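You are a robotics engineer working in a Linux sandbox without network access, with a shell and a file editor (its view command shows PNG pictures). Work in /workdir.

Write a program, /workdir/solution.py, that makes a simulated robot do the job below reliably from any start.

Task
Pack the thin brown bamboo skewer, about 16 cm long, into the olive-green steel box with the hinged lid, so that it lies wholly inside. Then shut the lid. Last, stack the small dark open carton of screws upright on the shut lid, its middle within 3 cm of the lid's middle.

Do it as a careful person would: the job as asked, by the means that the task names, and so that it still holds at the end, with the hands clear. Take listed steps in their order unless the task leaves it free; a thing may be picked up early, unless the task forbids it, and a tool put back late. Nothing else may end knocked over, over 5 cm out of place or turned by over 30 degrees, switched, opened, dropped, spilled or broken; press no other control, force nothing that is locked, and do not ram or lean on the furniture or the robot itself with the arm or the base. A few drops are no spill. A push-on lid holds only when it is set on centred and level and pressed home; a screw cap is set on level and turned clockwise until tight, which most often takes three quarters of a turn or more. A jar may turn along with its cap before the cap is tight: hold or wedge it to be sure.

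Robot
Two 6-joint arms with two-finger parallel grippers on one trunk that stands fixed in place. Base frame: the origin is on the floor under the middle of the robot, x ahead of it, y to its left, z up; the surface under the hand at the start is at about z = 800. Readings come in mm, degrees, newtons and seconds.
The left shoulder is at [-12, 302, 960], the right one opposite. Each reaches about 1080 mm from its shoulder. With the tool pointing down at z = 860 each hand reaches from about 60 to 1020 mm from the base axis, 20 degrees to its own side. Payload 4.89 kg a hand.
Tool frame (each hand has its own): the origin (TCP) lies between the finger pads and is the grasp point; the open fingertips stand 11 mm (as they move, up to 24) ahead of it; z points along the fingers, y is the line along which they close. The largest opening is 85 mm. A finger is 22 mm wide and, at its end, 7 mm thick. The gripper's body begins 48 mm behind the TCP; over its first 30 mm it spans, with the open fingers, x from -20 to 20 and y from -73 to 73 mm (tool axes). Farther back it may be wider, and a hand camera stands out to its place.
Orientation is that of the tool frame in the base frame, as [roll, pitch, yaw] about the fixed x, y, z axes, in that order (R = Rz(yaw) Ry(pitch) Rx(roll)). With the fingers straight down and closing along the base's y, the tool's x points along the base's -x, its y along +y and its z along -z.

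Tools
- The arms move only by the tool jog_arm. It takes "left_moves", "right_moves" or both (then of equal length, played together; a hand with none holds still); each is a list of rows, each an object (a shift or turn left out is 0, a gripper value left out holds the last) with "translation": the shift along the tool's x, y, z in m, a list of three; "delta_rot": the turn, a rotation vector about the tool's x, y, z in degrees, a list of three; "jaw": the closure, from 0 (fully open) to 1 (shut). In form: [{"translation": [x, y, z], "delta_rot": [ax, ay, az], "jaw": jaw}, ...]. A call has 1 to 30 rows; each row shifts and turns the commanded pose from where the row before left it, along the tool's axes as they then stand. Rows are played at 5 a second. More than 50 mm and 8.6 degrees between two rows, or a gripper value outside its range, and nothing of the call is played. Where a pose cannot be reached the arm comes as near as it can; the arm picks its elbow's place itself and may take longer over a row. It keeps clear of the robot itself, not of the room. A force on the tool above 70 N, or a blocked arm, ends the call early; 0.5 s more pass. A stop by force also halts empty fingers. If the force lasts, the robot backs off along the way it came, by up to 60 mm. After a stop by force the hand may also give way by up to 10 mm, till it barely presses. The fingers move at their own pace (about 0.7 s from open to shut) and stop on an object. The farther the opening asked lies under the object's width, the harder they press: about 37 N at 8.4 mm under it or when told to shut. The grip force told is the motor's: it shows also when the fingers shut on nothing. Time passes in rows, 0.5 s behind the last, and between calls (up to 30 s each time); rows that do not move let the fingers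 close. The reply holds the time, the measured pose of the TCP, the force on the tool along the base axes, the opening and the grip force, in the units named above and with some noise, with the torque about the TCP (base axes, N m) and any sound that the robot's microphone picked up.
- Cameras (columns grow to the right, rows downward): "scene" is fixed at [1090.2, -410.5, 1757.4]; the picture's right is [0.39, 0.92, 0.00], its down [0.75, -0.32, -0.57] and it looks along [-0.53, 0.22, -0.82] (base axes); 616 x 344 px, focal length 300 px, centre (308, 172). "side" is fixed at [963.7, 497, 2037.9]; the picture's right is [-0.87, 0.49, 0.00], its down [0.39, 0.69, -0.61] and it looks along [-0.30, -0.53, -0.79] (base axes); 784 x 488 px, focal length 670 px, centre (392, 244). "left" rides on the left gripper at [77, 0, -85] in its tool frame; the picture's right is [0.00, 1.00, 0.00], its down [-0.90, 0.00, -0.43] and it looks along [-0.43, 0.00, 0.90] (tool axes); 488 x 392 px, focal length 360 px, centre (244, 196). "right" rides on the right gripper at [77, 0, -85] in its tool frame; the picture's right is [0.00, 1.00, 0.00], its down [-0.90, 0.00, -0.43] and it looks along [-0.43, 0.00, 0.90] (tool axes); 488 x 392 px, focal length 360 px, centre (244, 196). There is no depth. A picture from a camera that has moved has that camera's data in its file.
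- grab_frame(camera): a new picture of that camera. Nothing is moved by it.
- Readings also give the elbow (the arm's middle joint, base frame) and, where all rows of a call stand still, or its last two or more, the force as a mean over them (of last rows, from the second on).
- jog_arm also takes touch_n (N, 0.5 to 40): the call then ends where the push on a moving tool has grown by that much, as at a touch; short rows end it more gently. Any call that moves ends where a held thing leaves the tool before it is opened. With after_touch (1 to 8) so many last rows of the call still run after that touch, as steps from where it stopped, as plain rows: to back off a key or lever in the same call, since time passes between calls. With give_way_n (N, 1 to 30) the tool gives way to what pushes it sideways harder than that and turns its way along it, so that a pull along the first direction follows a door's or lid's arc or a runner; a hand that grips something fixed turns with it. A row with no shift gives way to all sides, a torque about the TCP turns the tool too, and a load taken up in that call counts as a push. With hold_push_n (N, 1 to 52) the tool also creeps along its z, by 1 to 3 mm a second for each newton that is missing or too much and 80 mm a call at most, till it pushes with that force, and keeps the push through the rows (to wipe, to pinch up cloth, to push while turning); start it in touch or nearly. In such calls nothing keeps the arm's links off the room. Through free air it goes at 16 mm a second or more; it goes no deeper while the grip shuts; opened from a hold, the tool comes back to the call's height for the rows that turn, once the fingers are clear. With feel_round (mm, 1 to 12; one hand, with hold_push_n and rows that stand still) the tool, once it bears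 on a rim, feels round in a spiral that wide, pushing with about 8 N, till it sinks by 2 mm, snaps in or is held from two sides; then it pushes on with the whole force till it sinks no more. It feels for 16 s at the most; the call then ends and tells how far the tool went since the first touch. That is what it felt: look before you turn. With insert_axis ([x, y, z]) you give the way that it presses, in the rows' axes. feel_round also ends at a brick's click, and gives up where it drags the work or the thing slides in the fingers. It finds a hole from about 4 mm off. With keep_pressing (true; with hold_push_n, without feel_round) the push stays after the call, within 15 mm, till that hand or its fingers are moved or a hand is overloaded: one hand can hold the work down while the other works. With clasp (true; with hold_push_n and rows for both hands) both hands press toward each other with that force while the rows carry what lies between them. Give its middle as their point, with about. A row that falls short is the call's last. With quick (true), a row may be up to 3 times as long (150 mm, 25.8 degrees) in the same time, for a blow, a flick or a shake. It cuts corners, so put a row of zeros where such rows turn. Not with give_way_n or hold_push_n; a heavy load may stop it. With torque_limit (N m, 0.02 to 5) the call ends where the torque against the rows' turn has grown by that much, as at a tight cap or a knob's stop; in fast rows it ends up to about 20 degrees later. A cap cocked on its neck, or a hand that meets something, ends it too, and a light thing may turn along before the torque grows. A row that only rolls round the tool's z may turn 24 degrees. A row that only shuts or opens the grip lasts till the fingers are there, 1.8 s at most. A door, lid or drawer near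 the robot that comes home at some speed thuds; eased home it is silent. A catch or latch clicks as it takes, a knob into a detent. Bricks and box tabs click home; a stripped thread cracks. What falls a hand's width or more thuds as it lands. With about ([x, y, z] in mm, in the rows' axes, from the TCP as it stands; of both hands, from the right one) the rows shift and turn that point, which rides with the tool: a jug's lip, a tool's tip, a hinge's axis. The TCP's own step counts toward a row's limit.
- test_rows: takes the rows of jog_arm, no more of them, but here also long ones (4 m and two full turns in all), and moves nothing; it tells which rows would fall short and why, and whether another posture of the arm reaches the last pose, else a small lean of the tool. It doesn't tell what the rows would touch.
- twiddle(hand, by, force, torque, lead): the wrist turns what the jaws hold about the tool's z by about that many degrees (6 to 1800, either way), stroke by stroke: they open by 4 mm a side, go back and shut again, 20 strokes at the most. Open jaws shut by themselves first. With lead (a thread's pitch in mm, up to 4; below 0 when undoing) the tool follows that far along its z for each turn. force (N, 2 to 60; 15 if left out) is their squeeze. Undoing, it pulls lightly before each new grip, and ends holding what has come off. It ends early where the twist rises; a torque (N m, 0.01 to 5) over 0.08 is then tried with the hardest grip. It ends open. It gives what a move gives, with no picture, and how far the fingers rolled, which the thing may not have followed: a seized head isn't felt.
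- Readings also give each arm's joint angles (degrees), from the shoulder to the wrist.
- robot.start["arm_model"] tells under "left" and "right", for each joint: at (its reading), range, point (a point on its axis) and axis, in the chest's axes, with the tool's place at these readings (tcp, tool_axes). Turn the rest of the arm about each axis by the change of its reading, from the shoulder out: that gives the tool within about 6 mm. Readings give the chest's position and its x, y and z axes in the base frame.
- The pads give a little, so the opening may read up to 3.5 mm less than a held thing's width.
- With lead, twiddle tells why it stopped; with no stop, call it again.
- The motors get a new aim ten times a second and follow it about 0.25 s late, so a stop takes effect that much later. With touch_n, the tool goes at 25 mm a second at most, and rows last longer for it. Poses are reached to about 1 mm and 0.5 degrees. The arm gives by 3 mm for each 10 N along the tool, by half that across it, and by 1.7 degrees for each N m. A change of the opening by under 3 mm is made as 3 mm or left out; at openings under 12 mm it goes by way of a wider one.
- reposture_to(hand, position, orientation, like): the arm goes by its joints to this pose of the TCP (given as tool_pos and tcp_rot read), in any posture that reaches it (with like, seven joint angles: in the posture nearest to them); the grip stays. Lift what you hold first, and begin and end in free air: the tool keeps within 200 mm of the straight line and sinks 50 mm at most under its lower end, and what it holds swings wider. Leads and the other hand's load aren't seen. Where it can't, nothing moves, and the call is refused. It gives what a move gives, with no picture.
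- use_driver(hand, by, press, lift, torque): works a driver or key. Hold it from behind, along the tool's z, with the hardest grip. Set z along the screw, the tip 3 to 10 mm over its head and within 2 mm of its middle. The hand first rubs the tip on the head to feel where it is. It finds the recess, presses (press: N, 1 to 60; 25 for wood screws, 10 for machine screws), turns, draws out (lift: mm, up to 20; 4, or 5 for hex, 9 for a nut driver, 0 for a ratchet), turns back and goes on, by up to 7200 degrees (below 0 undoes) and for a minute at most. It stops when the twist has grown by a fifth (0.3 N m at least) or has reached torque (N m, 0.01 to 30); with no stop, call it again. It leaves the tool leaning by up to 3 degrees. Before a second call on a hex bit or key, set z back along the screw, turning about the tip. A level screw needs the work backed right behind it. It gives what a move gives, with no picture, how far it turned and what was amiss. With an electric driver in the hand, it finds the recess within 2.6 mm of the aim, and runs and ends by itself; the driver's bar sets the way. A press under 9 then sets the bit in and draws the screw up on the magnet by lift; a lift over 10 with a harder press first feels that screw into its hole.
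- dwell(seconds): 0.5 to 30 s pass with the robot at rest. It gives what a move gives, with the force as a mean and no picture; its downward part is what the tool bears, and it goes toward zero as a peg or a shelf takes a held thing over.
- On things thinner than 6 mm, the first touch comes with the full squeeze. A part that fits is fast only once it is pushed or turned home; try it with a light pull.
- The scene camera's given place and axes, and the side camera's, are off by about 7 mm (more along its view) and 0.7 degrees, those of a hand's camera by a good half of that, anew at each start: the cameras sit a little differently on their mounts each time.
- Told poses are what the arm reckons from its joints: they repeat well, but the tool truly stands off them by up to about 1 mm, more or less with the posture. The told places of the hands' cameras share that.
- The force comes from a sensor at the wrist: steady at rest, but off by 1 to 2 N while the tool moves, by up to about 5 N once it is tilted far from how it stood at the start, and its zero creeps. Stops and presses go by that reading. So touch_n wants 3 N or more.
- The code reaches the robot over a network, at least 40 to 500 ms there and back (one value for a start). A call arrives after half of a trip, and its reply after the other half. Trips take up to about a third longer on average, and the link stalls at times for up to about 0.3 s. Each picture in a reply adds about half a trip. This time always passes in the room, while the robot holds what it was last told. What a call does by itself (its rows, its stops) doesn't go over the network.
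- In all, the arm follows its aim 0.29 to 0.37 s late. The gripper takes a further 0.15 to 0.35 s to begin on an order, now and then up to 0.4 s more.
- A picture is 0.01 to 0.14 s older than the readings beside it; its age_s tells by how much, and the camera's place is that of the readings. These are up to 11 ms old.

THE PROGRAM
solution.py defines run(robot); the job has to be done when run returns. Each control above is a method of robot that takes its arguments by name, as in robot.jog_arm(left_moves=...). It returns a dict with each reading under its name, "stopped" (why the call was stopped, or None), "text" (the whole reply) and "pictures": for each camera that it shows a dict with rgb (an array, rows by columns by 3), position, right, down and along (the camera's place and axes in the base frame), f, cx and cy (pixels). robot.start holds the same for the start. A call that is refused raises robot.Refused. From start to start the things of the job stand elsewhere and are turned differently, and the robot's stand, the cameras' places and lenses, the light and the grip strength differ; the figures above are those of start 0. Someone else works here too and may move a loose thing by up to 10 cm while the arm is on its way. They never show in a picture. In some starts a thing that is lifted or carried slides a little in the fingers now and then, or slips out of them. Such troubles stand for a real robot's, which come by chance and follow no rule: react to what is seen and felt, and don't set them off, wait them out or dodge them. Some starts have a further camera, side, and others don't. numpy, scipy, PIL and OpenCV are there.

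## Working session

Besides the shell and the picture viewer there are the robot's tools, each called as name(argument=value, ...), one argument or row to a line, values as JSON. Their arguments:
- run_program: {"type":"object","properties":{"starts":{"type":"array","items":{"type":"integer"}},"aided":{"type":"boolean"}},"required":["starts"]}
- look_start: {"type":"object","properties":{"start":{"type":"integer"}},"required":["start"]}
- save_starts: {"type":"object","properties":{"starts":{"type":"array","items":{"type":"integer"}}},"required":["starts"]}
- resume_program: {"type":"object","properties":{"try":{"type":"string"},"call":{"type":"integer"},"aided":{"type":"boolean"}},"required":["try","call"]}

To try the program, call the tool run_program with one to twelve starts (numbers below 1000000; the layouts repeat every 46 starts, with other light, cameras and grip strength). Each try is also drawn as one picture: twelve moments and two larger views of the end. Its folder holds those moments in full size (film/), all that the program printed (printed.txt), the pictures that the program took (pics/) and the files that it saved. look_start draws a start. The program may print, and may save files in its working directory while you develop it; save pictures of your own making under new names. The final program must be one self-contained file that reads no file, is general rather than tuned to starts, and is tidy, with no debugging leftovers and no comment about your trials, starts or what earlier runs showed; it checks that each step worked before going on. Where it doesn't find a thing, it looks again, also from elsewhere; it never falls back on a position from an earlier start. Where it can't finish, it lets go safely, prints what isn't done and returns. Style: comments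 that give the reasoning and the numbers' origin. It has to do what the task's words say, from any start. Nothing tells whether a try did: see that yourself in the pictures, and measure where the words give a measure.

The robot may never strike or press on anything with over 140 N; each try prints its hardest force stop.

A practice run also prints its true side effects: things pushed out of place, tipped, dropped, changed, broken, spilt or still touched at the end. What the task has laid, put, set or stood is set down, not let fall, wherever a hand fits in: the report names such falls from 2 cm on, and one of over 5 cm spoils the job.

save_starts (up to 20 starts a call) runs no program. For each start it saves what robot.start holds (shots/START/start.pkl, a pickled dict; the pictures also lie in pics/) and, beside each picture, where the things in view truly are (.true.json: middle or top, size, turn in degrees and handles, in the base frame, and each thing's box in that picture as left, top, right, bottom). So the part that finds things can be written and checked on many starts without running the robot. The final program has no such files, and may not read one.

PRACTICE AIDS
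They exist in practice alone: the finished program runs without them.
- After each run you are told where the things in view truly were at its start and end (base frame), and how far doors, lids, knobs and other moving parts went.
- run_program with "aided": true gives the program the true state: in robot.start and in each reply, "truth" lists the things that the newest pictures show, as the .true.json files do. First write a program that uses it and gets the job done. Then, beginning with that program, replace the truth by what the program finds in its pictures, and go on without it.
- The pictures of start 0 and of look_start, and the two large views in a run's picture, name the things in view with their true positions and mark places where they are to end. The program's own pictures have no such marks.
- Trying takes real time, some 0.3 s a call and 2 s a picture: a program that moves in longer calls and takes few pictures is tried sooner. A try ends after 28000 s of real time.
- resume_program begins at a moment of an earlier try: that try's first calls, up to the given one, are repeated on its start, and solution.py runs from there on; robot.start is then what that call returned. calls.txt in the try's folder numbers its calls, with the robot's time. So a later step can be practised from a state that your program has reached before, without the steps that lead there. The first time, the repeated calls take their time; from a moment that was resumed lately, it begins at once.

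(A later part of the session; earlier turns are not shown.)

```bash
cd /workdir && sed -n 900,1394p solution.py
```

```text
        """How often a grasp like this has been begun before; then another one is the better bet."""
        return sum(h is hand and np.linalg.norm(p.p - pose.p) < 30 and np.linalg.norm(p.R - pose.R) < 0.5
                   for h, p in self.tried)

    # ------------------------------------------------------------------------- finding
    def look_at(self, point, distance):
        """A hand's view down on point from about that far. After each setback it is from another side."""
        options, depths, box = [], np.linspace(0, 1, 30), self.box_obstacles()
        # The carton would fill the picture and must not be tipped, so then the other hand looks.
        for hand in [h for h in self.hands if h.load is None or self.cargo is not CARTON]:
            wanted = hand.pose.yaw + 100 * self.setbacks
            for tilt, heading, extra in lattice((10, 25, 40, 52), range(0, 360, 30), (0, 80, 160)):
                axes = pointing_down(rot(Z, heading) @ X) @ rot(Y, CAMERA_TILT - tilt)
                pose = Pose(point - axes @ (CAMERA_AT + (distance + extra) * rot(Y, -CAMERA_TILT) @ Z), axes)
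                # How far the box juts into the cone of sight, which is as wide as the skewer is long.
                ray = np.linspace(pose.at(CAMERA_AT), point, len(depths))
                hidden = max(0, *((80 * depths - obstacle(ray)).max() for obstacle in box))
                cost = (4 * tilt + 0.6 * extra + 0.3 * abs((heading - wanted + 180) % 360 - 180) + 3 * hidden
                        + 70 * self.change_cost(hand) + 0.1 * flat_distance(pose.p, hand.chain.base))
                if max(pose.p[0], pose.at(-200 * Z)[0]) < LOOKOUT_X:
                    options.append((cost, hand, pose))
        for _, hand, pose in sorted(options, key=lambda option: option[0]):
            opening = FULL_OPENING if hand.load is None else None
            obstacles = self.obstacles(hand) + [below(CLUTTER_Z)]
            path = hand.chain.can_follow([pose], hand.balls(opening), obstacles, 20) and self.route(hand, pose, opening)
            if path:
                self.travel(hand, path, opening)
                return hand.look()
        return None

    def overviews(self):
        """Sets of wide views: those of the start, then new ones from high over the bench, part by part."""
        yield self.start_views
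        for x, y in ((620, -80), (520, -380), (520, 300), (850, -150), (850, 150)):
            view = self.look_at(np.array([x, y, TABLE_Z]), 520)
            if view:
                yield [view]

    def search(self, name, last, guess, sight):
        """Look closely where the thing last was, then wherever the wide views suggest it."""
        found = last and sight(last)
        for views in () if found else self.overviews():
            found = next(filter(None, map(sight, guess(views))), None)
            if found:
                break
        if not found:
            raise Setback(f"the {name} was not found")
        return found

    def find_box(self):
        last = self.box
        self.box, self.lid_angle, _ = self.search("box", last, lambda views: guess_box(views, self.lid_angle)[:1],
                                                  lambda rough: self.sight_box(rough, last))

    def sight_box(self, rough, last):
        """The box as a near view shows it, taken anew if it isn't about in the picture's middle."""
        for _ in range(2):
            view = self.look_at(rough.p + 60 * Z, 370)
            if not view:
                return None
            guesses = [rough] + guess_box([view], LID_OPEN) + guess_box([view], 0.0)
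            fits = [fit for pose in guesses for fit in fit_box_and_lid(view, pose)]
            # Shut, the box looks alike both ways round, but nobody turns it that far.
            fits = [fit for fit in fits if fit.lid_angle or not last or fit.pose.R[:, 0] @ last.R[:, 0] > 0]
            fit = max(fits, key=lambda option: option.support)
            if fit.support > 0.55 and flat_distance(fit.pose.p, rough.p) < 60:
                return fit
            rough = fit.pose
        return None

    def refit_box(self, view, trust=1.0):
        """Correct the box's pose, by the share trust, from a near view; False if it isn't where it was."""
        fit = fit_box(view, self.box, self.lid_angle, 10)
        if fit.support < 0.5 or flat_distance(fit.pose.p, self.box.p) > 10:
            return False
        self.box = self.box.toward(fit.pose, trust)
        return True

    def find_skewer(self):
        """The skewer's pose, from a near view that shows both its ends."""
        def guess(views):
            sticks = [stick for view in views for stick in find_sticks(view, TABLE_Z + 2, (700, 0), 600)]
            sticks.sort(key=Stick.misfit)
            return [stick.pose for stick in sticks if stick.length > 110 or not all(stick.closed)][:3]

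        def sight(rough):
            for _ in range(2):
                view = self.look_at(rough.p, 330)
                if not view:
                    return None
                # The wooden floor may show through the gap at the hinge, as a thin brown line.
                view.mask(self.box.at(corners(HINGE, [BOX_HALF[0], 5, 5])))
                sticks = find_sticks(view, TABLE_Z + 3, rough.p, 240)
                if not sticks:
                    return None
                rough = sticks[0].pose
                if sticks[0].misfit() < 16:
                    return rough
            return None

        self.last_seen["skewer"] = self.search("skewer", self.last_seen.get("skewer"), guess, sight)
        return self.last_seen["skewer"]

    def find_carton(self):
        """The carton's pose, on the bench or on the lid, from a near view of its rim."""
        def sight(rough):
            for _ in range(2):
                view = self.look_at(rough.p + 40 * Z, 290)
                if not view:
                    return None
                on_lid = [pose for pose in guess_carton([view], TABLE_Z + LID_TOP) if self.over_box(pose.p)]
                fits = [fit_carton(view, pose, 20) for pose in [rough] + guess_carton([view]) + on_lid]
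                carton, support = max(fits, key=lambda fit: fit[1])
                if support < 0.5:
                    return None
                if flat_distance(carton.p, rough.p) < 70:
                    if self.over_box(carton.p):
                        self.refit_box(view)        # seen in one picture, the two share the camera's error
                    return carton
                rough = carton
            return None

        self.last_seen["carton"] = self.search("carton", self.last_seen.get("carton"), guess_carton, sight)
        return self.last_seen["carton"]

    def over_box(self, points, margin=0.0):
        return np.all(np.abs(self.box.local(points)[..., :2]) < BOX_HALF[:2] - margin)

    def bare_spots(self):
        """Places between the arms where the bench is bare for a thing and the fingers round it."""
        view = self.look_at(np.array([620.0, 30.0, TABLE_Z]), 520)
        patch = lattice(np.arange(-95, 96, 5), np.arange(-60, 61, 5), [0])
        spots = [Pose.upright(x, y, TABLE_Z, yaw)
                 for x, y, yaw in lattice(range(480, 781, 40), range(-200, 281, 40), (0, 60, 120))]
        spots = [spot for spot in spots if view and view.bare(spot.at(patch))]
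        return sorted(spots, key=lambda spot: flat_distance(spot.p, 600 * X)
                      + 3 * max(260 - flat_distance(spot.p, self.box.p), 0))

    # ------------------------------------------------------------------------- planning
    def plan_put(self, hand, cargo, held, goals, fixtures, start=None):
        """The way to a pose over one of the goals, for a thing that has the pose held in the tool frame.

        Returns the tool's pose at that goal, and the way; None if there is none.
        """
        obstacles = self.robot_obstacles(hand) + fixtures
        for rise, goal in itertools.product(cargo.put_rises, goals):
            put = goal @ held.inverse
            above = put.shifted(rise * Z)
            if hand.chain.can_follow([put, put.toward(above, 0.2), above], hand_balls(cargo.width), obstacles, 3):
                if self.over_box(goal.p):
                    above = lookout(above, goal, cargo.peep)
                path = self.route(hand, above, cargo.width, start, carried(cargo.balls, held))
                if path:
                    return put, path
        return None

    def plan_take(self, cargo, pose, goals, fixtures):
        """The plainest grip with which one hand can take the thing at pose and set it at one of the goals."""
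        options = []
        for hand, way, (cost, grip) in itertools.product(self.hands, both_ways(pose), cargo.grips):
            take = way @ grip
            # Costs count in degrees of pitch. The nearer arm and the nearer end leave most reach in hand.
            cost += 8 * self.change_cost(hand) + 12 * self.retry_cost(hand, take)
            cost += 0.01 * flat_distance(pose.p, hand.chain.base) + 0.06 * take.p[0]
            options.append((cost, hand, take, grip.inverse))
        options.sort(key=lambda option: option[0])
        obstacles = {hand: self.obstacles(hand) for hand in self.hands}
        for margin in (12, 5):
            for _, hand, take, held in options:
                # At full stretch the hand can only rise while it draws in.
                above = next((above for above in (hand.chain.lifted(take, RISE, inward) for inward in (0, 50))
                              if hand.chain.can_follow([take], hand_balls(cargo.opening), obstacles[hand], margin)
                              and hand.chain.can_follow([take.toward(above, t) for t in (0.3, 0.65, 1)],
                                                        hand_balls(FULL_OPENING), obstacles[hand], margin)), None)
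                path = (above and self.plan_put(hand, cargo, held, goals, fixtures, above)
                        and self.route(hand, above, FULL_OPENING))
                if path:
                    return hand, take, held, path
        return None

    # ------------------------------------------------------------------------- carrying
    def carry(self, cargo, pose, find, goals, fixtures):
        """Take the thing at pose to one of goals(), by way of a bare spot if no one grip does it."""
        plan = self.plan_take(cargo, pose, goals(), fixtures())
        if plan is None:
            for spot in self.bare_spots()[:12]:
                plan = (self.plan_take(cargo, spot, goals(), fixtures())
                        and self.plan_take(cargo, pose, both_ways(spot), self.box_obstacles()))
                if plan:
                    hand, held = self.take(cargo, *plan)
                    self.put(hand, cargo, held, lambda: both_ways(spot), self.box_obstacles)
                    plan = self.plan_take(cargo, find(), goals(), fixtures())
                    break
        if plan is None:
            raise Setback(f"no arm can bring the {cargo.name} to the box")
        hand, held = self.take(cargo, *plan)
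        self.put(hand, cargo, held, goals, fixtures)

    def take(self, cargo, hand, take, held, path):
        """Take the thing and lift it. Returns the hand and the thing's pose in the tool frame."""
        self.tried.append((hand, take))
        self.travel(hand, path, FULL_OPENING)
        above = path[-1]
        (self.close_on_skewer if cargo is SKEWER else self.close_on_carton)(hand, take, held, above)
        hand.grip(0)
        if not hand.closed_on(cargo.width):
            hand.grip(cargo.opening)        # before rising, lest something else comes along
            raise Setback(f"the fingers missed the {cargo.name}")
        self.cargo, self.taken_at, hand.load = cargo, hand.pose, carried(cargo.balls, held)
        hand.line(hand.pose.shifted(12 * Z), step=5)
        hand.line(Pose(above.p, hand.pose.R), step=15)
        self.check_hold(hand)
        return hand, held

    def check_hold(self, hand):
        if not hand.holds(self.cargo.width):
            raise Setback(f"the {self.cargo.name} has slipped out")

    def close_on_skewer(self, hand, take, held, above):
        """Bring the open fingertips down on the bench on both sides of the skewer."""
        if hand.probe(take.toward(above, 0.3), touch=6, step=5):
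            raise Setback("something stands in the way beside the skewer")
        expected = take @ held
        sticks = [stick for stick in find_sticks(hand.look(), TABLE_Z + 3, expected.p, 110)
                  if np.abs(expected.local(stick.ends)[:, 1]).max() < 15]
        if not sticks:
            raise Setback("the skewer is no longer where it was seen")
        # From so near, its line and the end by the fingers show to a millimetre or two.
        ends = expected.local(sticks[0].ends)
        near = np.argmin(np.linalg.norm(sticks[0].ends - take.p, axis=1))
        (x, y, _), slope = ends[near], np.divide(*(ends[1] - ends[0])[1::-1])
        slide = x - np.copysign(SKEWER_LENGTH / 2 - 1, held.inverse.p[0]) if sticks[0].closed[near] else 0
        correction = Pose.upright(slide, y + slope * (slide - x), 0, np.degrees(np.arctan(slope)))
        slant, take = 0.3 * (above.p - take.p), expected @ correction @ held.inverse
        hand.line(take.shifted(slant), step=10)
        hand.grip(SKEWER.opening)
        if hand.probe(take.shifted(12 * Z), touch=6):
            raise Setback("a finger met something beside the skewer")
        # Pads that don't bear on the bench ride over so thin a thing.
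        if not hand.bear_down(22, 2.0):
            raise Setback("the fingers didn't reach the bench")

    def close_on_carton(self, hand, take, held, above):
        """Bring the open fingers down on both sides of the carton."""
        hand.line(take.toward(above, 0.7))
        expected = take @ held
        carton, support = fit_carton(hand.look(), expected, 12)
        if support < 0.4:
            raise Setback("the carton is no longer where it was seen")
        slant, take = 0.35 * (above.p - take.p), carton @ held.inverse
        hand.line(take.shifted(slant), step=10)
        if (hand.probe(take.shifted(35 * Z)) or hand.probe(take)) and hand.pose.p[2] > take.p[2] + 6:
            raise Setback("a finger met something beside the carton")

    def put(self, hand, cargo, held, goals, fixtures):
        """Set the held thing down at one of goals(), which follow the box if that is moved."""
        sure = not self.over_box(goals()[0].p)
        for _ in range(3):
            plan = self.plan_put(hand, cargo, held, goals(), fixtures())
            if plan is None:
                raise Setback(f"the {hand.side} arm can't set the {cargo.name} down")
            put, path = plan
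            self.travel(hand, path)
            self.check_hold(hand)
            if sure or self.refit_box(self.look_past(hand, held)):
                break
            # A full view tells whether the box was moved or only showed badly.
            before = self.box
            self.find_box()
            sure = flat_distance(before.p, self.box.p) < 10
        else:
            raise Setback("the box could not be made out under the hand")
        put = min((goal @ held.inverse for goal in goals()), key=lambda pose: np.linalg.norm(pose.R - put.R))
        above = Pose(np.r_[put.p[:2], hand.pose.p[2]], put.R)
        hand.line(above, put.shifted(45 * Z), step=16)
        # The carton weighs 6 N, which the lid has to take over; the skewer weighs next to nothing.
        touched = hand.bear_down(55, 1.0 if cargo is SKEWER else 5.0)
        # A thing that has slid in the fingers touches early, but not as early as on the handle (31 mm) or
        # the rim. The carton's taper tells of a longer slide: 3 mm for each mm that the fingers have closed.
        if not touched or hand.pose.p[2] > put.p[2] + 24 + 3 * max(cargo.width - hand.opening, 0):
            raise Setback(f"the {cargo.name} didn't come down where it should")
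        self.release(hand, hand.pose @ held)
        hand.line(Pose(hand.pose.p + 45 * Z, put.R), above, step=12)

    def look_past(self, hand, held):
        view = hand.look()
        if self.cargo is CARTON:
            view.mask((hand.pose @ held).at(corners(Z * CARTON_HALF[2], CARTON_HALF + 1)))
        return view

    def release(self, hand, pose):
        if self.cargo is SKEWER:
            hand.follow([hand.pose.shifted(1.5 * Z)])       # so that the tips don't drag on the floor
        hand.grip(max(self.cargo.width + 8, 14))
        self.last_seen[self.cargo.name] = Pose.upright(*pose.p[:2], self.level(pose.p), pose.yaw)
        self.cargo, hand.load = None, None

    def level(self, point):
        return TABLE_Z + (LID_TOP if self.box and not self.lid_angle and self.over_box(point) else 0)

    def nudge(self, carton, goals):
        """Slide the carton along its length, out from beside the box, till the fingers fit round it."""
        view = self.look_at(carton.p, 420)
        for distance, way in itertools.product(range(40, 181, 20), both_ways(carton)):
            # The carton itself hides the first 25 mm of the bench ahead.
            ahead = way.at(lattice(CARTON_HALF[0] + np.arange(25, distance + 10, 5), np.arange(-25, 26, 5), [0]))
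            moved = way.shifted(distance * way.R[:, 0])
            if not (view and view.bare(ahead) and self.plan_take(CARTON, moved, goals, [])):
                continue
            for hand, side in itertools.product(sorted(self.hands, key=self.change_cost), (1, -1)):
                # The back of a shut finger pushes; it stands 15 mm off the hand's axis there.
                begin = way @ Pose(np.array([-CARTON_HALF[0] - 30, 0, 38]), pointing_down(side * Y))
                end = begin.shifted((distance + 15) * way.R[:, 0])
                stroke = [begin.shifted(RISE * Z), begin, begin.toward(end, 0.5), end, end.shifted(RISE * Z)]
                path = (hand.chain.can_follow(stroke, hand_balls(0), self.obstacles(hand), 5)
                        and self.route(hand, stroke[0], 0))
                if path:
                    self.travel(hand, path, 0)
                    hand.line(begin.shifted(60 * Z))
                    if hand.probe(begin) or hand.probe(end, touch=20):
                        raise Setback("something is in the way of sliding the carton")
                    hand.line(end.shifted(-10 * way.R[:, 0]), stroke[-1], step=10)
                    self.last_seen[CARTON.name] = moved
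                    return True
        return False

    # ------------------------------------------------------------------------- the lid
    def plan_swing(self, angles):
        """The hand, its grip on the handle and its way there, so that it can follow the lid through the angles."""
        def cost(hand, side, open_lean, shut_lean, pitch):
            grasp = handle_grip(self.box, angles[0], side, open_lean, shut_lean, pitch)
            return (1.5 * (30 - open_lean) + abs(shut_lean) / 3 + 0.7 * abs(pitch)
                    + 8 * self.change_cost(hand) + 20 * self.retry_cost(hand, grasp))

        options = sorted(itertools.product(self.hands, (1, -1), (30, 22, 15), (0, 20, -20), (0, 15, -15, 30)),
                         key=lambda option: cost(*option))
        for hand, *grip in options:
            arc = [handle_grip(self.box, angle, *grip) for angle in angles]
            before, after = (pose.shifted(-70 * pose.R[:, 2]) for pose in (arc[0], arc[-1]))
            stroke = [before, *arc[::3], after]
            path = (hand.chain.can_follow(stroke, hand_balls(HANDLE_OPENING), self.robot_obstacles(hand), 5)
                    and self.route(hand, before, HANDLE_OPENING))
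            if path:
                return hand, grip, path
        raise Setback("no arm can follow the lid's handle")

    def swing_lid(self, goal):
        """Lead the lid by its handle to the angle goal, since it would slam if it were let fall."""
        angles = np.linspace(self.lid_angle, goal, 29)
        hand, grip, path = self.plan_swing(angles)
        self.tried.append((hand, handle_grip(self.box, angles[0], *grip)))
        self.travel(hand, path, HANDLE_OPENING)
        # From here the lid shows edge on, so this view is no better than the one before.
        if not self.refit_box(hand.look(), trust=0.3):
            raise Setback("the box is no longer where it was seen")
        arc = [handle_grip(self.box, angle, *grip) for angle in angles]
        if not hand.can_reach(arc):
            raise Setback(f"the {hand.side} arm would fall short half way round")
        hand.line(arc[0].shifted(-35 * arc[0].R[:, 2]), step=12)
        if hand.probe(arc[0]) and np.linalg.norm(hand.pose.p - arc[0].p) > 6:
            raise Setback("a finger met the lid or its handle")
        hand.grip(0)
        if not hand.closed_on(2 * BAR_RADIUS):
            hand.grip(HANDLE_OPENING)
            raise Setback("the fingers missed the handle")
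        if not hand.follow(arc[1:-1], touch_n=15):
            # The last degrees go by touch. The bar may have crept between the pads, so the aim lies beyond.
            hand.probe(handle_grip(self.box, goal + 2 if goal else -6, *grip), 10, step=0.7)
        gaps = [np.linalg.norm(hand.pose.p - pose.p) for pose in arc]
        stuck = gaps[-1] > max(7, gaps[-2])
        if stuck:
            hand.follow(arc[np.argmin(gaps)::-1], touch_n=15)       # back to where it rests by itself
        hand.grip(HANDLE_OPENING)
        if stuck:
            raise Setback("something stops the lid")
        self.lid_angle = goal
        self.back_off(hand)

    # ------------------------------------------------------------------------- the three steps
    def pack(self):
        """Lay the skewer along the middle of the box's floor, and see that it lies there."""
        def goals():
            return both_ways(self.box.shifted(BOX_FLOOR * Z))

        def fixtures():
            # The closed hand just fits between the long walls, along the box and in its middle.
            half = [BOX_WALL / 2, *BOX_HALF[1:]]
            ends = [block(self.box, [sign * (BOX_HALF[0] - half[0]), 0, half[2]], half) for sign in (-1, 1)]
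            return ends + lid_obstacles(self.box, self.lid_angle)

        def packed(skewer):
            # Looked at from above, an end that lay on the rim would seem to be beyond the floor's edge.
            return self.over_box(skewer.at(np.outer((-1, 1), X) * (SKEWER_LENGTH / 2 - 8)))

        self.find_box()
        if not self.lid_angle:
            self.swing_lid(LID_OPEN)
        skewer = self.find_skewer()
        if not packed(skewer):
            self.carry(SKEWER, skewer, self.find_skewer, goals, fixtures)
            if not packed(self.find_skewer()):
                raise Setback("the skewer isn't inside the box")

    def shut(self):
        """Shut the lid, and see that it is shut."""
        self.find_box()
        if self.lid_angle:
            self.swing_lid(0.0)
            self.find_box()
        if self.lid_angle:
            raise Setback("the lid is still open")

    def stack(self):
        """Stand the carton on the lid beside the handle, and see that it is near enough to the middle."""
        def goals():
            return both_ways(self.box @ Pose.upright(0, STACK_OFFSET, LID_TOP, 0))

        def stacked(carton):
            return carton.p[2] > TABLE_Z + LID_TOP / 2 and flat_distance(carton.p, self.box.p) < STACK_TOLERANCE

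        if self.setbacks:
            self.shut()
        carton = self.find_carton()
        if not stacked(carton):
            if not self.plan_take(CARTON, carton, goals(), []) and self.nudge(carton, goals()):
                carton = self.find_carton()
            self.carry(CARTON, carton, self.find_carton, goals, list)
            if not stacked(self.find_carton()):
                raise Setback("the carton isn't on the lid's middle")

    # ------------------------------------------------------------------------- after a setback
    @staticmethod
    def back_off(hand):
        """Draw the hand back along its fingers, the way it came, till it is over all low things."""
        distance = max(70.0, CLUTTER_Z + 50 - hand.pose.p[2])
        hand.follow(spaced([hand.pose, hand.pose.shifted(-distance * hand.pose.R[:, 2])], 12))

    def recover(self):
        """Get the working hand empty and clear; what it still holds goes back to where it was taken."""
        hand = next((h for h in self.hands if h.load is not None), self.active)
        if self.cargo:
            hand.grip(0)        # after a slip the fingers need time to shut
        if self.cargo and not hand.holds(self.cargo.width):
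            point = hand.pose.p
            self.last_seen[self.cargo.name] = Pose.upright(*point[:2], self.level(point), hand.pose.yaw)
            self.cargo, hand.load = None, None
        if hand and hand.pose.p[2] < TABLE_Z + 230:
            self.back_off(hand)
        if self.cargo:
            over = self.taken_at.shifted(30 * Z)
            path = self.route(hand, hand.chain.lifted(over, 100, 40), self.cargo.width)
            if path:
                self.travel(hand, path)
                hand.line(over)
            if not hand.bear_down(hand.pose.p[2] - TABLE_Z, 1.0):
                raise Setback(f"the {self.cargo.name} can't be set down")
            self.release(hand, hand.pose)
            self.back_off(hand)

    def attempt(self, step):
        """Do the step, with new tries after setbacks. Returns the last setback, or None when it is done."""
        trouble, self.setbacks = None, 0
        while self.setbacks < TRIES:
            try:
                if trouble:
                    self.recover()
                step()
                return None
            except Setback as setback:
                print(f"Setback: {setback}.")
                trouble, self.setbacks = setback, self.setbacks + 1
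        return trouble

    def leave(self):
        if self.setbacks == TRIES:
            self.recover()
        for hand in self.hands:
            self.park(hand)


def run(robot):
    """Do the three steps in their order, then take both arms out of the way."""
    job = Job(robot)
    steps = {"pack the skewer": job.pack, "shut the lid": job.shut, "stack the carton": job.stack}
    for number, step in enumerate(steps.values()):
        trouble = job.attempt(step)
        if trouble:
            print(f"Not done, because {trouble}: {', '.join(list(steps)[number:])}.")
            break
    else:
        print("Done: the skewer is packed, the lid shut and the carton stacked on it.")
    try:
        job.leave()
    except Setback as setback:
        print(f"The arms are not at rest: {setback}.")
```

```bash
cd /workdir && python3 -c "
s=[2001, 3117, 4250, 5333, 6479, 7502, 8688, 9741, 11925, 12064, 13190,23000, 23047, 23094, 23143, 23190, 23237, 23312, 23359, 23410, 23459, 23480, 23550]
l=sorted(x%46 for x in s); print(l); print([i for i in range(46) if i not in l], 10836%46)"
```

```text
[0, 1, 2, 4, 5, 6, 7, 11, 12, 18, 20, 23, 34, 35, 35, 36, 37, 39, 40, 42, 43, 44, 45]
[3, 8, 9, 10, 13, 14, 15, 16, 17, 19, 21, 22, 24, 25, 26, 27, 28, 29, 30, 31, 32, 33, 38, 41] 26
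```

run_program(
  starts=[32203,32254,32301,32348,32397,32444,32491,32538,32585,32633,32681,32728],
  aided=false,
)

```text
start 32203: the program ran to its end; ended at 308 s after 133 calls; force stops 0; side effects: none; picture: runs/041_start32203/film.png
truly, at the start (base frame, mm): long bamboo skewer middle [946.0, -34.0, 802.0], turned -51.0 degrees; steel battery box middle [550.0, 212.0, 842.0], turned 6.0 degrees; battery box lid middle [542.0, 295.0, 949.0], turned to 105.0 degrees (shut 0.0, open 105.0); box of wood screws middle [494.0, -94.0, 826.0], turned -90.0 degrees; anticlockwise spare propeller middle [480.0, -460.0, 803.0], turned -96.0 degrees; clockwise spare propeller middle [540.0, -460.0, 803.0], turned -78.0 degrees
truly, at the end (base frame, mm): long bamboo skewer middle [548.0, 207.0, 806.0], turned 6.0 degrees; steel battery box middle [549.0, 209.0, 842.0], turned 6.0 degrees; battery box lid middle [549.0, 207.0, 890.0], turned to -0.0 degrees (shut 0.0, open 105.0); box of wood screws middle [548.0, 225.0, 917.0], turned -174.0 degrees
truly, parts that move: battery box lid turns from 0 (shut) to 105 (open) degrees: 105 at the start, -0 to 105 on the way, -0 at the end; front left motor turns from 0 (shut) to 360 (open) degrees: -0 at the start, -0 to -0 on the way, -0 at the end; rear left motor turns from 0 (shut) to 360 (open) degrees: 0 at the start, 0 to 0 on the way, 0 at the end; flight camera turns from 0 (shut) to 50 (open) degrees: 17 at the start, 17 to 17 on the way, 17 at the end; pitch stick turns from -26 (shut) to 26 (open) degrees: 0 at the start, 0 to 0 on the way, 0 at the end; throttle stick turns from -26 (shut) to 26 (open) degrees: -26 at the start, -26 to -26 on the way, -26 at the end
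Setback: the skewer is no longer where it was seen.
Setback: a finger met something beside the skewer.
Setback: a finger met something beside the skewer.
Setback: a finger met something beside the skewer.
Done: the skewer is packed, the lid shut and the carton stacked on it.

start 32254: the program ran to its end; ended at 128 s after 65 calls; force stops 0; side effects: none; picture: runs/041_start32254/film.png
truly, at the start (base frame, mm): long bamboo skewer middle [846.0, -134.0, 802.0], turned -51.0 degrees; steel battery box middle [489.0, -66.0, 842.0], turned 163.0 degrees; battery box lid middle [464.0, -145.0, 949.0], turned to 105.0 degrees (shut 0.0, open 105.0); box of wood screws middle [560.0, -280.0, 826.0], turned -90.0 degrees
truly, at the end (base frame, mm): long bamboo skewer middle [487.0, -66.0, 806.0], turned -16.0 degrees; steel battery box middle [488.0, -67.0, 842.0], turned 164.0 degrees; battery box lid middle [489.0, -65.0, 890.0], turned to -0.0 degrees (shut 0.0, open 105.0); box of wood screws middle [481.0, -84.0, 917.0], turned -16.0 degrees; anticlockwise spare propeller middle [380.0, -560.0, 803.0], turned -96.0 degrees; clockwise spare propeller middle [440.0, -560.0, 803.0], turned -78.0 degrees; flight battery middle [540.0, -560.0, 814.0], turned -90.0 degrees; marker pen middle [380.0, 760.0, 809.0], turned -80.0 degrees; stubby screwdriver middle [510.0, 720.0, 816.0], turned -110.0 degrees
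truly, parts that move: battery box lid turns from 0 (shut) to 105 (open) degrees: 105 at the start, -0 to 105 on the way, -0 at the end; front left motor turns from 0 (shut) to 360 (open) degrees: -0 at the start, -0 to -0 on the way, -0 at the end; rear left motor turns from 0 (shut) to 360 (open) degrees: 0 at the start, 0 to 0 on the way, 0 at the end; flight camera turns from 0 (shut) to 50 (open) degrees: 17 at the start, 17 to 17 on the way, 17 at the end; charger go key slides from 0 (shut) to 2 (open) mm: -0 at the start, -0 to -0 on the way, -0 at the end
Done: the skewer is packed, the lid shut and the carton stacked on it.

start 32301: the program ran to its end; ended at 133 s after 66 calls; force stops 0; side effects: none; picture: runs/041_start32301/film.png
truly, at the start (base frame, mm): long bamboo skewer middle [896.0, -134.0, 802.0], turned -51.0 degrees; steel battery box middle [548.0, -85.0, 842.0], turned 31.0 degrees; battery box lid middle [505.0, -14.0, 949.0], turned to 105.0 degrees (shut 0.0, open 105.0); box of wood screws middle [435.0, -291.0, 826.0], turned -90.0 degrees
truly, at the end (base frame, mm): long bamboo skewer middle [547.0, -89.0, 806.0], turned 31.0 degrees; steel battery box middle [550.0, -86.0, 842.0], turned 32.0 degrees; battery box lid middle [551.0, -88.0, 890.0], turned to -0.0 degrees (shut 0.0, open 105.0); box of wood screws middle [538.0, -74.0, 917.0], turned 32.0 degrees; anticlockwise spare propeller middle [430.0, -560.0, 803.0], turned -96.0 degrees; clockwise spare propeller middle [490.0, -560.0, 803.0], turned -78.0 degrees; marker pen middle [430.0, 760.0, 809.0], turned -80.0 degrees
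truly, parts that move: battery box lid turns from 0 (shut) to 105 (open) degrees: 105 at the start, -0 to 105 on the way, -0 at the end; front left motor turns from 0 (shut) to 360 (open) degrees: -0 at the start, -0 to -0 on the way, -0 at the end; rear left motor turns from 0 (shut) to 360 (open) degrees: 0 at the start, 0 to 0 on the way, 0 at the end; flight camera turns from 0 (shut) to 50 (open) degrees: 17 at the start, 17 to 17 on the way, 17 at the end
Done: the skewer is packed, the lid shut and the carton stacked on it.

start 32348: the program ran to its end; ended at 226 s after 95 calls; force stops 0; side effects: none; picture: runs/041_start32348/film.png
truly, at the start (base frame, mm): long bamboo skewer middle [946.0, -84.0, 802.0], turned -51.0 degrees; steel battery box middle [630.0, 281.0, 842.0], turned -83.0 degrees; battery box lid middle [712.0, 291.0, 949.0], turned to 105.0 degrees (shut 0.0, open 105.0); box of wood screws middle [589.0, -5.0, 826.0], turned -90.0 degrees
truly, at the end (base frame, mm): long bamboo skewer middle [627.0, 278.0, 806.0], turned 99.0 degrees; steel battery box middle [627.0, 279.0, 842.0], turned -82.0 degrees; battery box lid middle [625.0, 279.0, 890.0], turned to -0.0 degrees (shut 0.0, open 105.0); box of wood screws middle [644.0, 279.0, 917.0], turned 98.0 degrees; anticlockwise spare propeller middle [480.0, -510.0, 803.0], turned -96.0 degrees
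truly, parts that move: battery box lid turns from 0 (shut) to 105 (open) degrees: 105 at the start, -0 to 105 on the way, -0 at the end; arming switch slides from 0 (shut) to 10 (open) mm: 0 at the start, 0 to 0 on the way, 0 at the end; pitch stick turns from -26 (shut) to 26 (open) degrees: 0 at the start, 0 to 0 on the way, 0 at the end; radio power switch slides from 0 (shut) to 10 (open) mm: 0 at the start, 0 to 0 on the way, 0 at the end; beeper switch slides from 0 (shut) to 10 (open) mm: 0 at the start, 0 to 0 on the way, 0 at the end; flight camera turns from 0 (shut) to 50 (open) degrees: 17 at the start, 17 to 17 on the way, 17 at the end; front left motor turns from 0 (shut) to 360 (open) degrees: -0 at the start, -0 to -0 on the way, -0 at the end; throttle stick turns from -26 (shut) to 26 (open) degrees: -26 at the start, -26 to -26 on the way, -26 at the end
Done: the skewer is packed, the lid shut and the carton stacked on it.

start 32397: the program ran to its end; ended at 176 s after 79 calls; force stops 0; side effects: none; picture: runs/041_start32397/film.png
truly, at the start (base frame, mm): long bamboo skewer middle [896.0, -84.0, 802.0], turned -51.0 degrees; steel battery box middle [507.0, 412.0, 842.0], turned -90.0 degrees; battery box lid middle [590.0, 413.0, 949.0], turned to 105.0 degrees (shut 0.0, open 105.0); box of wood screws middle [596.0, -146.0, 826.0], turned -90.0 degrees; beeper switch middle [679.0, 560.0, 840.0], slid to 0.0 (shut 0.0, open 10.0); throttle stick middle [714.0, 553.0, 849.0], turned to -26.0 degrees (shut -26.0, open 26.0); pitch stick middle [723.0, 467.0, 851.0], turned to 0.0 degrees (shut -26.0, open 26.0); radio power switch middle [727.0, 515.0, 840.0], slid to 0.0 (shut 0.0, open 10.0); stubby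 screwdriver middle [560.0, 770.0, 816.0], turned -110.0 degrees; radio transmitter middle [719.0, 510.0, 818.0], turned -90.0 degrees; circuit board middle [665.0, 680.0, 804.0], turned -90.0 degrees; marker pen middle [430.0, 810.0, 809.0], turned -80.0 degrees
truly, at the end (base frame, mm): long bamboo skewer middle [505.0, 417.0, 806.0], turned -90.0 degrees; steel battery box middle [506.0, 412.0, 842.0], turned -89.0 degrees; battery box lid middle [504.0, 412.0, 890.0], turned to -0.0 degrees (shut 0.0, open 105.0); box of wood screws middle [523.0, 413.0, 917.0], turned -90.0 degrees; anticlockwise spare propeller middle [430.0, -510.0, 803.0], turned -96.0 degrees; clockwise spare propeller middle [490.0, -510.0, 803.0], turned -78.0 degrees
truly, parts that move: battery box lid turns from 0 (shut) to 105 (open) degrees: 105 at the start, -0 to 105 on the way, -0 at the end; beeper switch slides from 0 (shut) to 10 (open) mm: 0 at the start, 0 to 0 on the way, 0 at the end; throttle stick turns from -26 (shut) to 26 (open) degrees: -26 at the start, -26 to -26 on the way, -26 at the end; pitch stick turns from -26 (shut) to 26 (open) degrees: 0 at the start, 0 to 0 on the way, 0 at the end; radio power switch slides from 0 (shut) to 10 (open) mm: 0 at the start, 0 to 0 on the way, 0 at the end; front left motor turns from 0 (shut) to 360 (open) degrees: -0 at the start, -0 to -0 on the way, -0 at the end; rear left motor turns from 0 (shut) to 360 (open) degrees: 0 at the start, 0 to 0 on the way, 0 at the end; moving jaw of the board holder slides from -2 (shut) to 3 (open) mm: -0.3 at the start, -0.3 to -0.3 on the way, -0.3 at the end
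Setback: what the hand held has slipped out.
Done: the skewer is packed, the lid shut and the carton stacked on it.

start 32444: the program ran to its end; ended at 145 s after 66 calls; force stops 0; side effects: none; picture: runs/041_start32444/film.png
truly, at the start (base frame, mm): long bamboo skewer middle [846.0, -84.0, 802.0], turned -51.0 degrees; steel battery box middle [499.0, 196.0, 842.0], turned 121.0 degrees; battery box lid middle [428.0, 153.0, 949.0], turned to 105.0 degrees (shut 0.0, open 105.0); box of wood screws middle [441.0, -302.0, 826.0], turned -90.0 degrees; printed servo horn middle [747.0, -156.0, 803.0], turned 180.0 degrees
truly, at the end (base frame, mm): long bamboo skewer middle [499.0, 198.0, 806.0], turned -58.0 degrees; steel battery box middle [500.0, 197.0, 842.0], turned 121.0 degrees; battery box lid middle [501.0, 198.0, 890.0], turned to -0.0 degrees (shut 0.0, open 105.0); box of wood screws middle [484.0, 191.0, 917.0], turned -58.0 degrees; anticlockwise spare propeller middle [380.0, -510.0, 803.0], turned -96.0 degrees; clockwise spare propeller middle [440.0, -510.0, 803.0], turned -78.0 degrees; purple battery plug middle [540.0, -638.0, 804.0], turned 0.0 degrees
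truly, parts that move: battery box lid turns from 0 (shut) to 105 (open) degrees: 105 at the start, -0 to 105 on the way, -0 at the end; arming switch slides from 0 (shut) to 10 (open) mm: 0 at the start, 0 to 0 on the way, 0 at the end; pitch stick turns from -26 (shut) to 26 (open) degrees: 0 at the start, 0 to 0 on the way, 0 at the end; front left motor turns from 0 (shut) to 360 (open) degrees: -0 at the start, -0 to -0 on the way, -0 at the end; flight camera turns from 0 (shut) to 50 (open) degrees: 17 at the start, 17 to 17 on the way, 17 at the end; rear left motor turns from 0 (shut) to 360 (open) degrees: 0 at the start, 0 to 0 on the way, 0 at the end; front right motor turns from 0 (shut) to 360 (open) degrees: -0 at the start, -0 to -0 on the way, -0 at the end; quadcopter battery connector turns from -10 (shut) to 60 (open) degrees: -0 at the start, -0 to -0 on the way, -0 at the end
Done: the skewer is packed, the lid shut and the carton stacked on it.

start 32491: the program ran to its end; ended at 211 s after 89 calls; force stops 0; side effects: none; picture: runs/041_start32491/film.png
truly, at the start (base frame, mm): long bamboo skewer middle [946.0, -34.0, 802.0], turned -51.0 degrees; steel battery box middle [509.0, 4.0, 842.0], turned -10.0 degrees; battery box lid middle [524.0, 86.0, 949.0], turned to 105.0 degrees (shut 0.0, open 105.0); box of wood screws middle [670.0, -139.0, 826.0], turned -90.0 degrees
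truly, at the end (base frame, mm): long bamboo skewer middle [508.0, 7.0, 806.0], turned 169.0 degrees; steel battery box middle [509.0, 4.0, 842.0], turned -10.0 degrees; battery box lid middle [508.0, 2.0, 890.0], turned to -0.0 degrees (shut 0.0, open 105.0); box of wood screws middle [514.0, 21.0, 917.0], turned 170.0 degrees
truly, parts that move: battery box lid turns from 0 (shut) to 105 (open) degrees: 105 at the start, -0 to 105 on the way, -0 at the end; front left motor turns from 0 (shut) to 360 (open) degrees: -0 at the start, -0 to -0 on the way, -0 at the end; rear left motor turns from 0 (shut) to 360 (open) degrees: 0 at the start, 0 to 0 on the way, 0 at the end; flight camera turns from 0 (shut) to 50 (open) degrees: 17 at the start, 17 to 17 on the way, 17 at the end
Done: the skewer is packed, the lid shut and the carton stacked on it.

start 32538: the program ran to its end; ended at 134 s after 68 calls; force stops 0; side effects: none; picture: runs/041_start32538/film.png
truly, at the start (base frame, mm): long bamboo skewer middle [846.0, -34.0, 802.0], turned -51.0 degrees; steel battery box middle [471.0, 19.0, 842.0], turned 93.0 degrees; battery box lid middle [388.0, 15.0, 949.0], turned to 105.0 degrees (shut 0.0, open 105.0); box of wood screws middle [435.0, -193.0, 826.0], turned -90.0 degrees; flight battery middle [540.0, -460.0, 814.0], turned -90.0 degrees; blue battery plug middle [635.0, 171.0, 804.0], turned 0.0 degrees; flight battery middle [640.0, -460.0, 814.0], turned -90.0 degrees; flight battery middle [635.0, 300.0, 814.0], turned -90.0 degrees; red lead of the blue battery middle [646.0, 224.0, 804.0]; black lead of the blue battery middle [656.0, 225.0, 803.0]; clockwise spare propeller middle [440.0, -460.0, 803.0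], turned -78.0 degrees; charger go key middle [772.0, -500.0, 855.0], slid to -0.0 (shut 0.0, open 2.0); anticlockwise spare propeller middle [380.0, -460.0, 803.0], turned -96.0 degrees; red lead of the purple battery middle [551.0, -535.0, 804.0]; black lead of the purple battery middle [561.0, -535.0, 803.0]; printed servo horn middle [747.0, -106.0, 803.0], turned 180.0 degrees
truly, at the end (base frame, mm): long bamboo skewer middle [471.0, 19.0, 806.0], turned -88.0 degrees; steel battery box middle [471.0, 21.0, 842.0], turned 93.0 degrees; battery box lid middle [473.0, 21.0, 890.0], turned to -0.0 degrees (shut 0.0, open 105.0); box of wood screws middle [454.0, 20.0, 917.0], turned -87.0 degrees
truly, parts that move: battery box lid turns from 0 (shut) to 105 (open) degrees: 105 at the start, -0 to 105 on the way, -0 at the end; charger go key slides from 0 (shut) to 2 (open) mm: -0 at the start, -0 to -0 on the way, -0 at the end; front left motor turns from 0 (shut) to 360 (open) degrees: -0 at the start, -0 to -0 on the way, -0 at the end; rear left motor turns from 0 (shut) to 360 (open) degrees: 0 at the start, 0 to 0 on the way, 0 at the end; flight camera turns from 0 (shut) to 50 (open) degrees: 17 at the start, 17 to 17 on the way, 17 at the end; charger end key slides from 0 (shut) to 2 (open) mm: -0 at the start, -0 to -0 on the way, -0 at the end; charger mode dial turns from 0 (shut) to 120 (open) degrees: 120 at the start, 120 to 120 on the way, 120 at the end
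Done: the skewer is packed, the lid shut and the carton stacked on it.

start 32585: the program ran to its end; ended at 160 s after 68 calls; force stops 0; side effects: none; picture: runs/041_start32585/film.png
truly, at the start (base frame, mm): long bamboo skewer middle [896.0, -84.0, 802.0], turned -51.0 degrees; steel battery box middle [437.0, 85.0, 842.0], turned -85.0 degrees; battery box lid middle [520.0, 92.0, 949.0], turned to 105.0 degrees (shut 0.0, open 105.0); box of wood screws middle [464.0, -100.0, 826.0], turned -90.0 degrees
truly, at the end (base frame, mm): long bamboo skewer middle [442.0, 89.0, 806.0], turned 93.0 degrees; steel battery box middle [438.0, 87.0, 842.0], turned -85.0 degrees; battery box lid middle [436.0, 86.0, 890.0], turned to -0.0 degrees (shut 0.0, open 105.0); box of wood screws middle [455.0, 87.0, 917.0], turned 96.0 degrees; anticlockwise spare propeller middle [430.0, -510.0, 803.0], turned -96.0 degrees; clockwise spare propeller middle [490.0, -510.0, 803.0], turned -78.0 degrees
truly, parts that move: battery box lid turns from 0 (shut) to 105 (open) degrees: 105 at the start, -0 to 105 on the way, -0 at the end; front left motor turns from 0 (shut) to 360 (open) degrees: -0 at the start, -0 to -0 on the way, -0 at the end; flight camera turns from 0 (shut) to 50 (open) degrees: 17 at the start, 17 to 17 on the way, 17 at the end; arming switch slides from 0 (shut) to 10 (open) mm: 0 at the start, 0 to 0 on the way, 0 at the end; pitch stick turns from -26 (shut) to 26 (open) degrees: 0 at the start, 0 to 0 on the way, 0 at the end
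Done: the skewer is packed, the lid shut and the carton stacked on it.

start 32633: the program ran to its end; ended at 151 s after 66 calls; force stops 0; side effects: none; picture: runs/041_start32633/film.png
truly, at the start (base frame, mm): long bamboo skewer middle [946.0, -134.0, 802.0], turned -51.0 degrees; steel battery box middle [533.0, 334.0, 842.0], turned 66.0 degrees; battery box lid middle [457.0, 367.0, 949.0], turned to 105.0 degrees (shut 0.0, open 105.0); box of wood screws middle [628.0, 42.0, 826.0], turned -90.0 degrees
truly, at the end (base frame, mm): long bamboo skewer middle [537.0, 329.0, 806.0], turned 66.0 degrees; steel battery box middle [535.0, 333.0, 842.0], turned 67.0 degrees; battery box lid middle [537.0, 332.0, 890.0], turned to -0.0 degrees (shut 0.0, open 105.0); box of wood screws middle [520.0, 342.0, 917.0], turned -114.0 degrees; anticlockwise spare propeller middle [480.0, -560.0, 803.0], turned -96.0 degrees; clockwise spare propeller middle [540.0, -560.0, 803.0], turned -78.0 degrees; marker pen middle [480.0, 760.0, 809.0], turned -80.0 degrees
truly, parts that move: battery box lid turns from 0 (shut) to 105 (open) degrees: 105 at the start, -0 to 105 on the way, -0 at the end; arming switch slides from 0 (shut) to 10 (open) mm: 0 at the start, 0 to 0 on the way, 0 at the end; pitch stick turns from -26 (shut) to 26 (open) degrees: 0 at the start, 0 to 0 on the way, 0 at the end; beeper switch slides from 0 (shut) to 10 (open) mm: 0 at the start, 0 to 0 on the way, 0 at the end; radio power switch slides from 0 (shut) to 10 (open) mm: 0 at the start, 0 to 0 on the way, 0 at the end; throttle stick turns from -26 (shut) to 26 (open) degrees: -26 at the start, -26 to -26 on the way, -26 at the end; front left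 motor turns from 0 (shut) to 360 (open) degrees: -0 at the start, -0 to -0 on the way, -0 at the end; flight camera turns from 0 (shut) to 50 (open) degrees: 17 at the start, 17 to 17 on the way, 17 at the end
Done: the skewer is packed, the lid shut and the carton stacked on it.

start 32681: the program ran to its end; ended at 193 s after 86 calls; force stops 0; side effects: none; picture: runs/041_start32681/film.png
truly, at the start (base frame, mm): long bamboo skewer middle [946.0, -34.0, 802.0], turned -51.0 degrees; steel battery box middle [569.0, 176.0, 842.0], turned 88.0 degrees; battery box lid middle [486.0, 179.0, 949.0], turned to 105.0 degrees (shut 0.0, open 105.0); box of wood screws middle [515.0, -263.0, 826.0], turned -90.0 degrees; arming switch middle [729.0, 520.0, 840.0], slid to 0.0 (shut 0.0, open 10.0); pitch stick middle [773.0, 517.0, 851.0], turned to 0.0 degrees (shut -26.0, open 26.0); flight battery middle [735.0, 300.0, 814.0], turned -90.0 degrees; radio power switch middle [777.0, 565.0, 840.0], slid to 0.0 (shut 0.0, open 10.0); beeper switch middle [729.0, 610.0, 840.0], slid to 0.0 (shut 0.0, open 10.0); throttle stick middle [764.0, 603.0, 849.0], turned to -26.0 degrees (shut -26.0, open 26.0); radio transmitter middle [769.0, 560.0, 818.0], turned -90.0 degrees; red lead of the blue battery middle [746.0, 224.0, 804.0]
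truly, at the end (base frame, mm): long bamboo skewer middle [573.0, 174.0, 806.0], turned 89.0 degrees; steel battery box middle [571.0, 178.0, 842.0], turned 89.0 degrees; battery box lid middle [573.0, 178.0, 890.0], turned to -0.0 degrees (shut 0.0, open 105.0); box of wood screws middle [554.0, 179.0, 917.0], turned -91.0 degrees
truly, parts that move: battery box lid turns from 0 (shut) to 105 (open) degrees: 105 at the start, -0 to 105 on the way, -0 at the end; arming switch slides from 0 (shut) to 10 (open) mm: 0 at the start, 0 to 0 on the way, 0 at the end; pitch stick turns from -26 (shut) to 26 (open) degrees: 0 at the start, 0 to 0 on the way, 0 at the end; radio power switch slides from 0 (shut) to 10 (open) mm: 0 at the start, 0 to 0 on the way, 0 at the end; beeper switch slides from 0 (shut) to 10 (open) mm: 0 at the start, 0 to 0 on the way, 0 at the end; throttle stick turns from -26 (shut) to 26 (open) degrees: -26 at the start, -26 to -26 on the way, -26 at the end; front left motor turns from 0 (shut) to 360 (open) degrees: -0 at the start, -0 to -0 on the way, -0 at the end; rear left motor turns from 0 (shut) to 360 (open) degrees: 0 at the start, 0 to 0 on the way, 0 at the end
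Done: the skewer is packed, the lid shut and the carton stacked on it.

start 32728: the program ran to its end; ended at 165 s after 64 calls; force stops 0; side effects: none; picture: runs/041_start32728/film.png
truly, at the start (base frame, mm): long bamboo skewer middle [896.0, -34.0, 802.0], turned -51.0 degrees; steel battery box middle [491.0, 230.0, 842.0], turned -74.0 degrees; battery box lid middle [571.0, 252.0, 949.0], turned to 105.0 degrees (shut 0.0, open 105.0); box of wood screws middle [491.0, -143.0, 826.0], turned -90.0 degrees
truly, at the end (base frame, mm): long bamboo skewer middle [491.0, 231.0, 806.0], turned 105.0 degrees; steel battery box middle [490.0, 231.0, 842.0], turned -75.0 degrees; battery box lid middle [488.0, 230.0, 890.0], turned to -0.0 degrees (shut 0.0, open 105.0); box of wood screws middle [506.0, 236.0, 917.0], turned 105.0 degrees
truly, parts that move: battery box lid turns from 0 (shut) to 105 (open) degrees: 105 at the start, -0 to 105 on the way, -0 at the end; front left motor turns from 0 (shut) to 360 (open) degrees: -0 at the start, -0 to -0 on the way, -0 at the end; rear left motor turns from 0 (shut) to 360 (open) degrees: 0 at the start, 0 to 0 on the way, 0 at the end; flight camera turns from 0 (shut) to 50 (open) degrees: 17 at the start, 17 to 17 on the way, 17 at the end; arming switch slides from 0 (shut) to 10 (open) mm: 0 at the start, 0 to 0 on the way, 0 at the end; pitch stick turns from -26 (shut) to 26 (open) degrees: 0 at the start, 0 to 0 on the way, 0 at the end; front right motor turns from 0 (shut) to 360 (open) degrees: -0 at the start, -0 to -0 on the way, -0 at the end; throttle stick turns from -26 (shut) to 26 (open) degrees: -26 at the start, -26 to -26 on the way, -26 at the end
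Done: the skewer is packed, the lid shut and the carton stacked on it.
```

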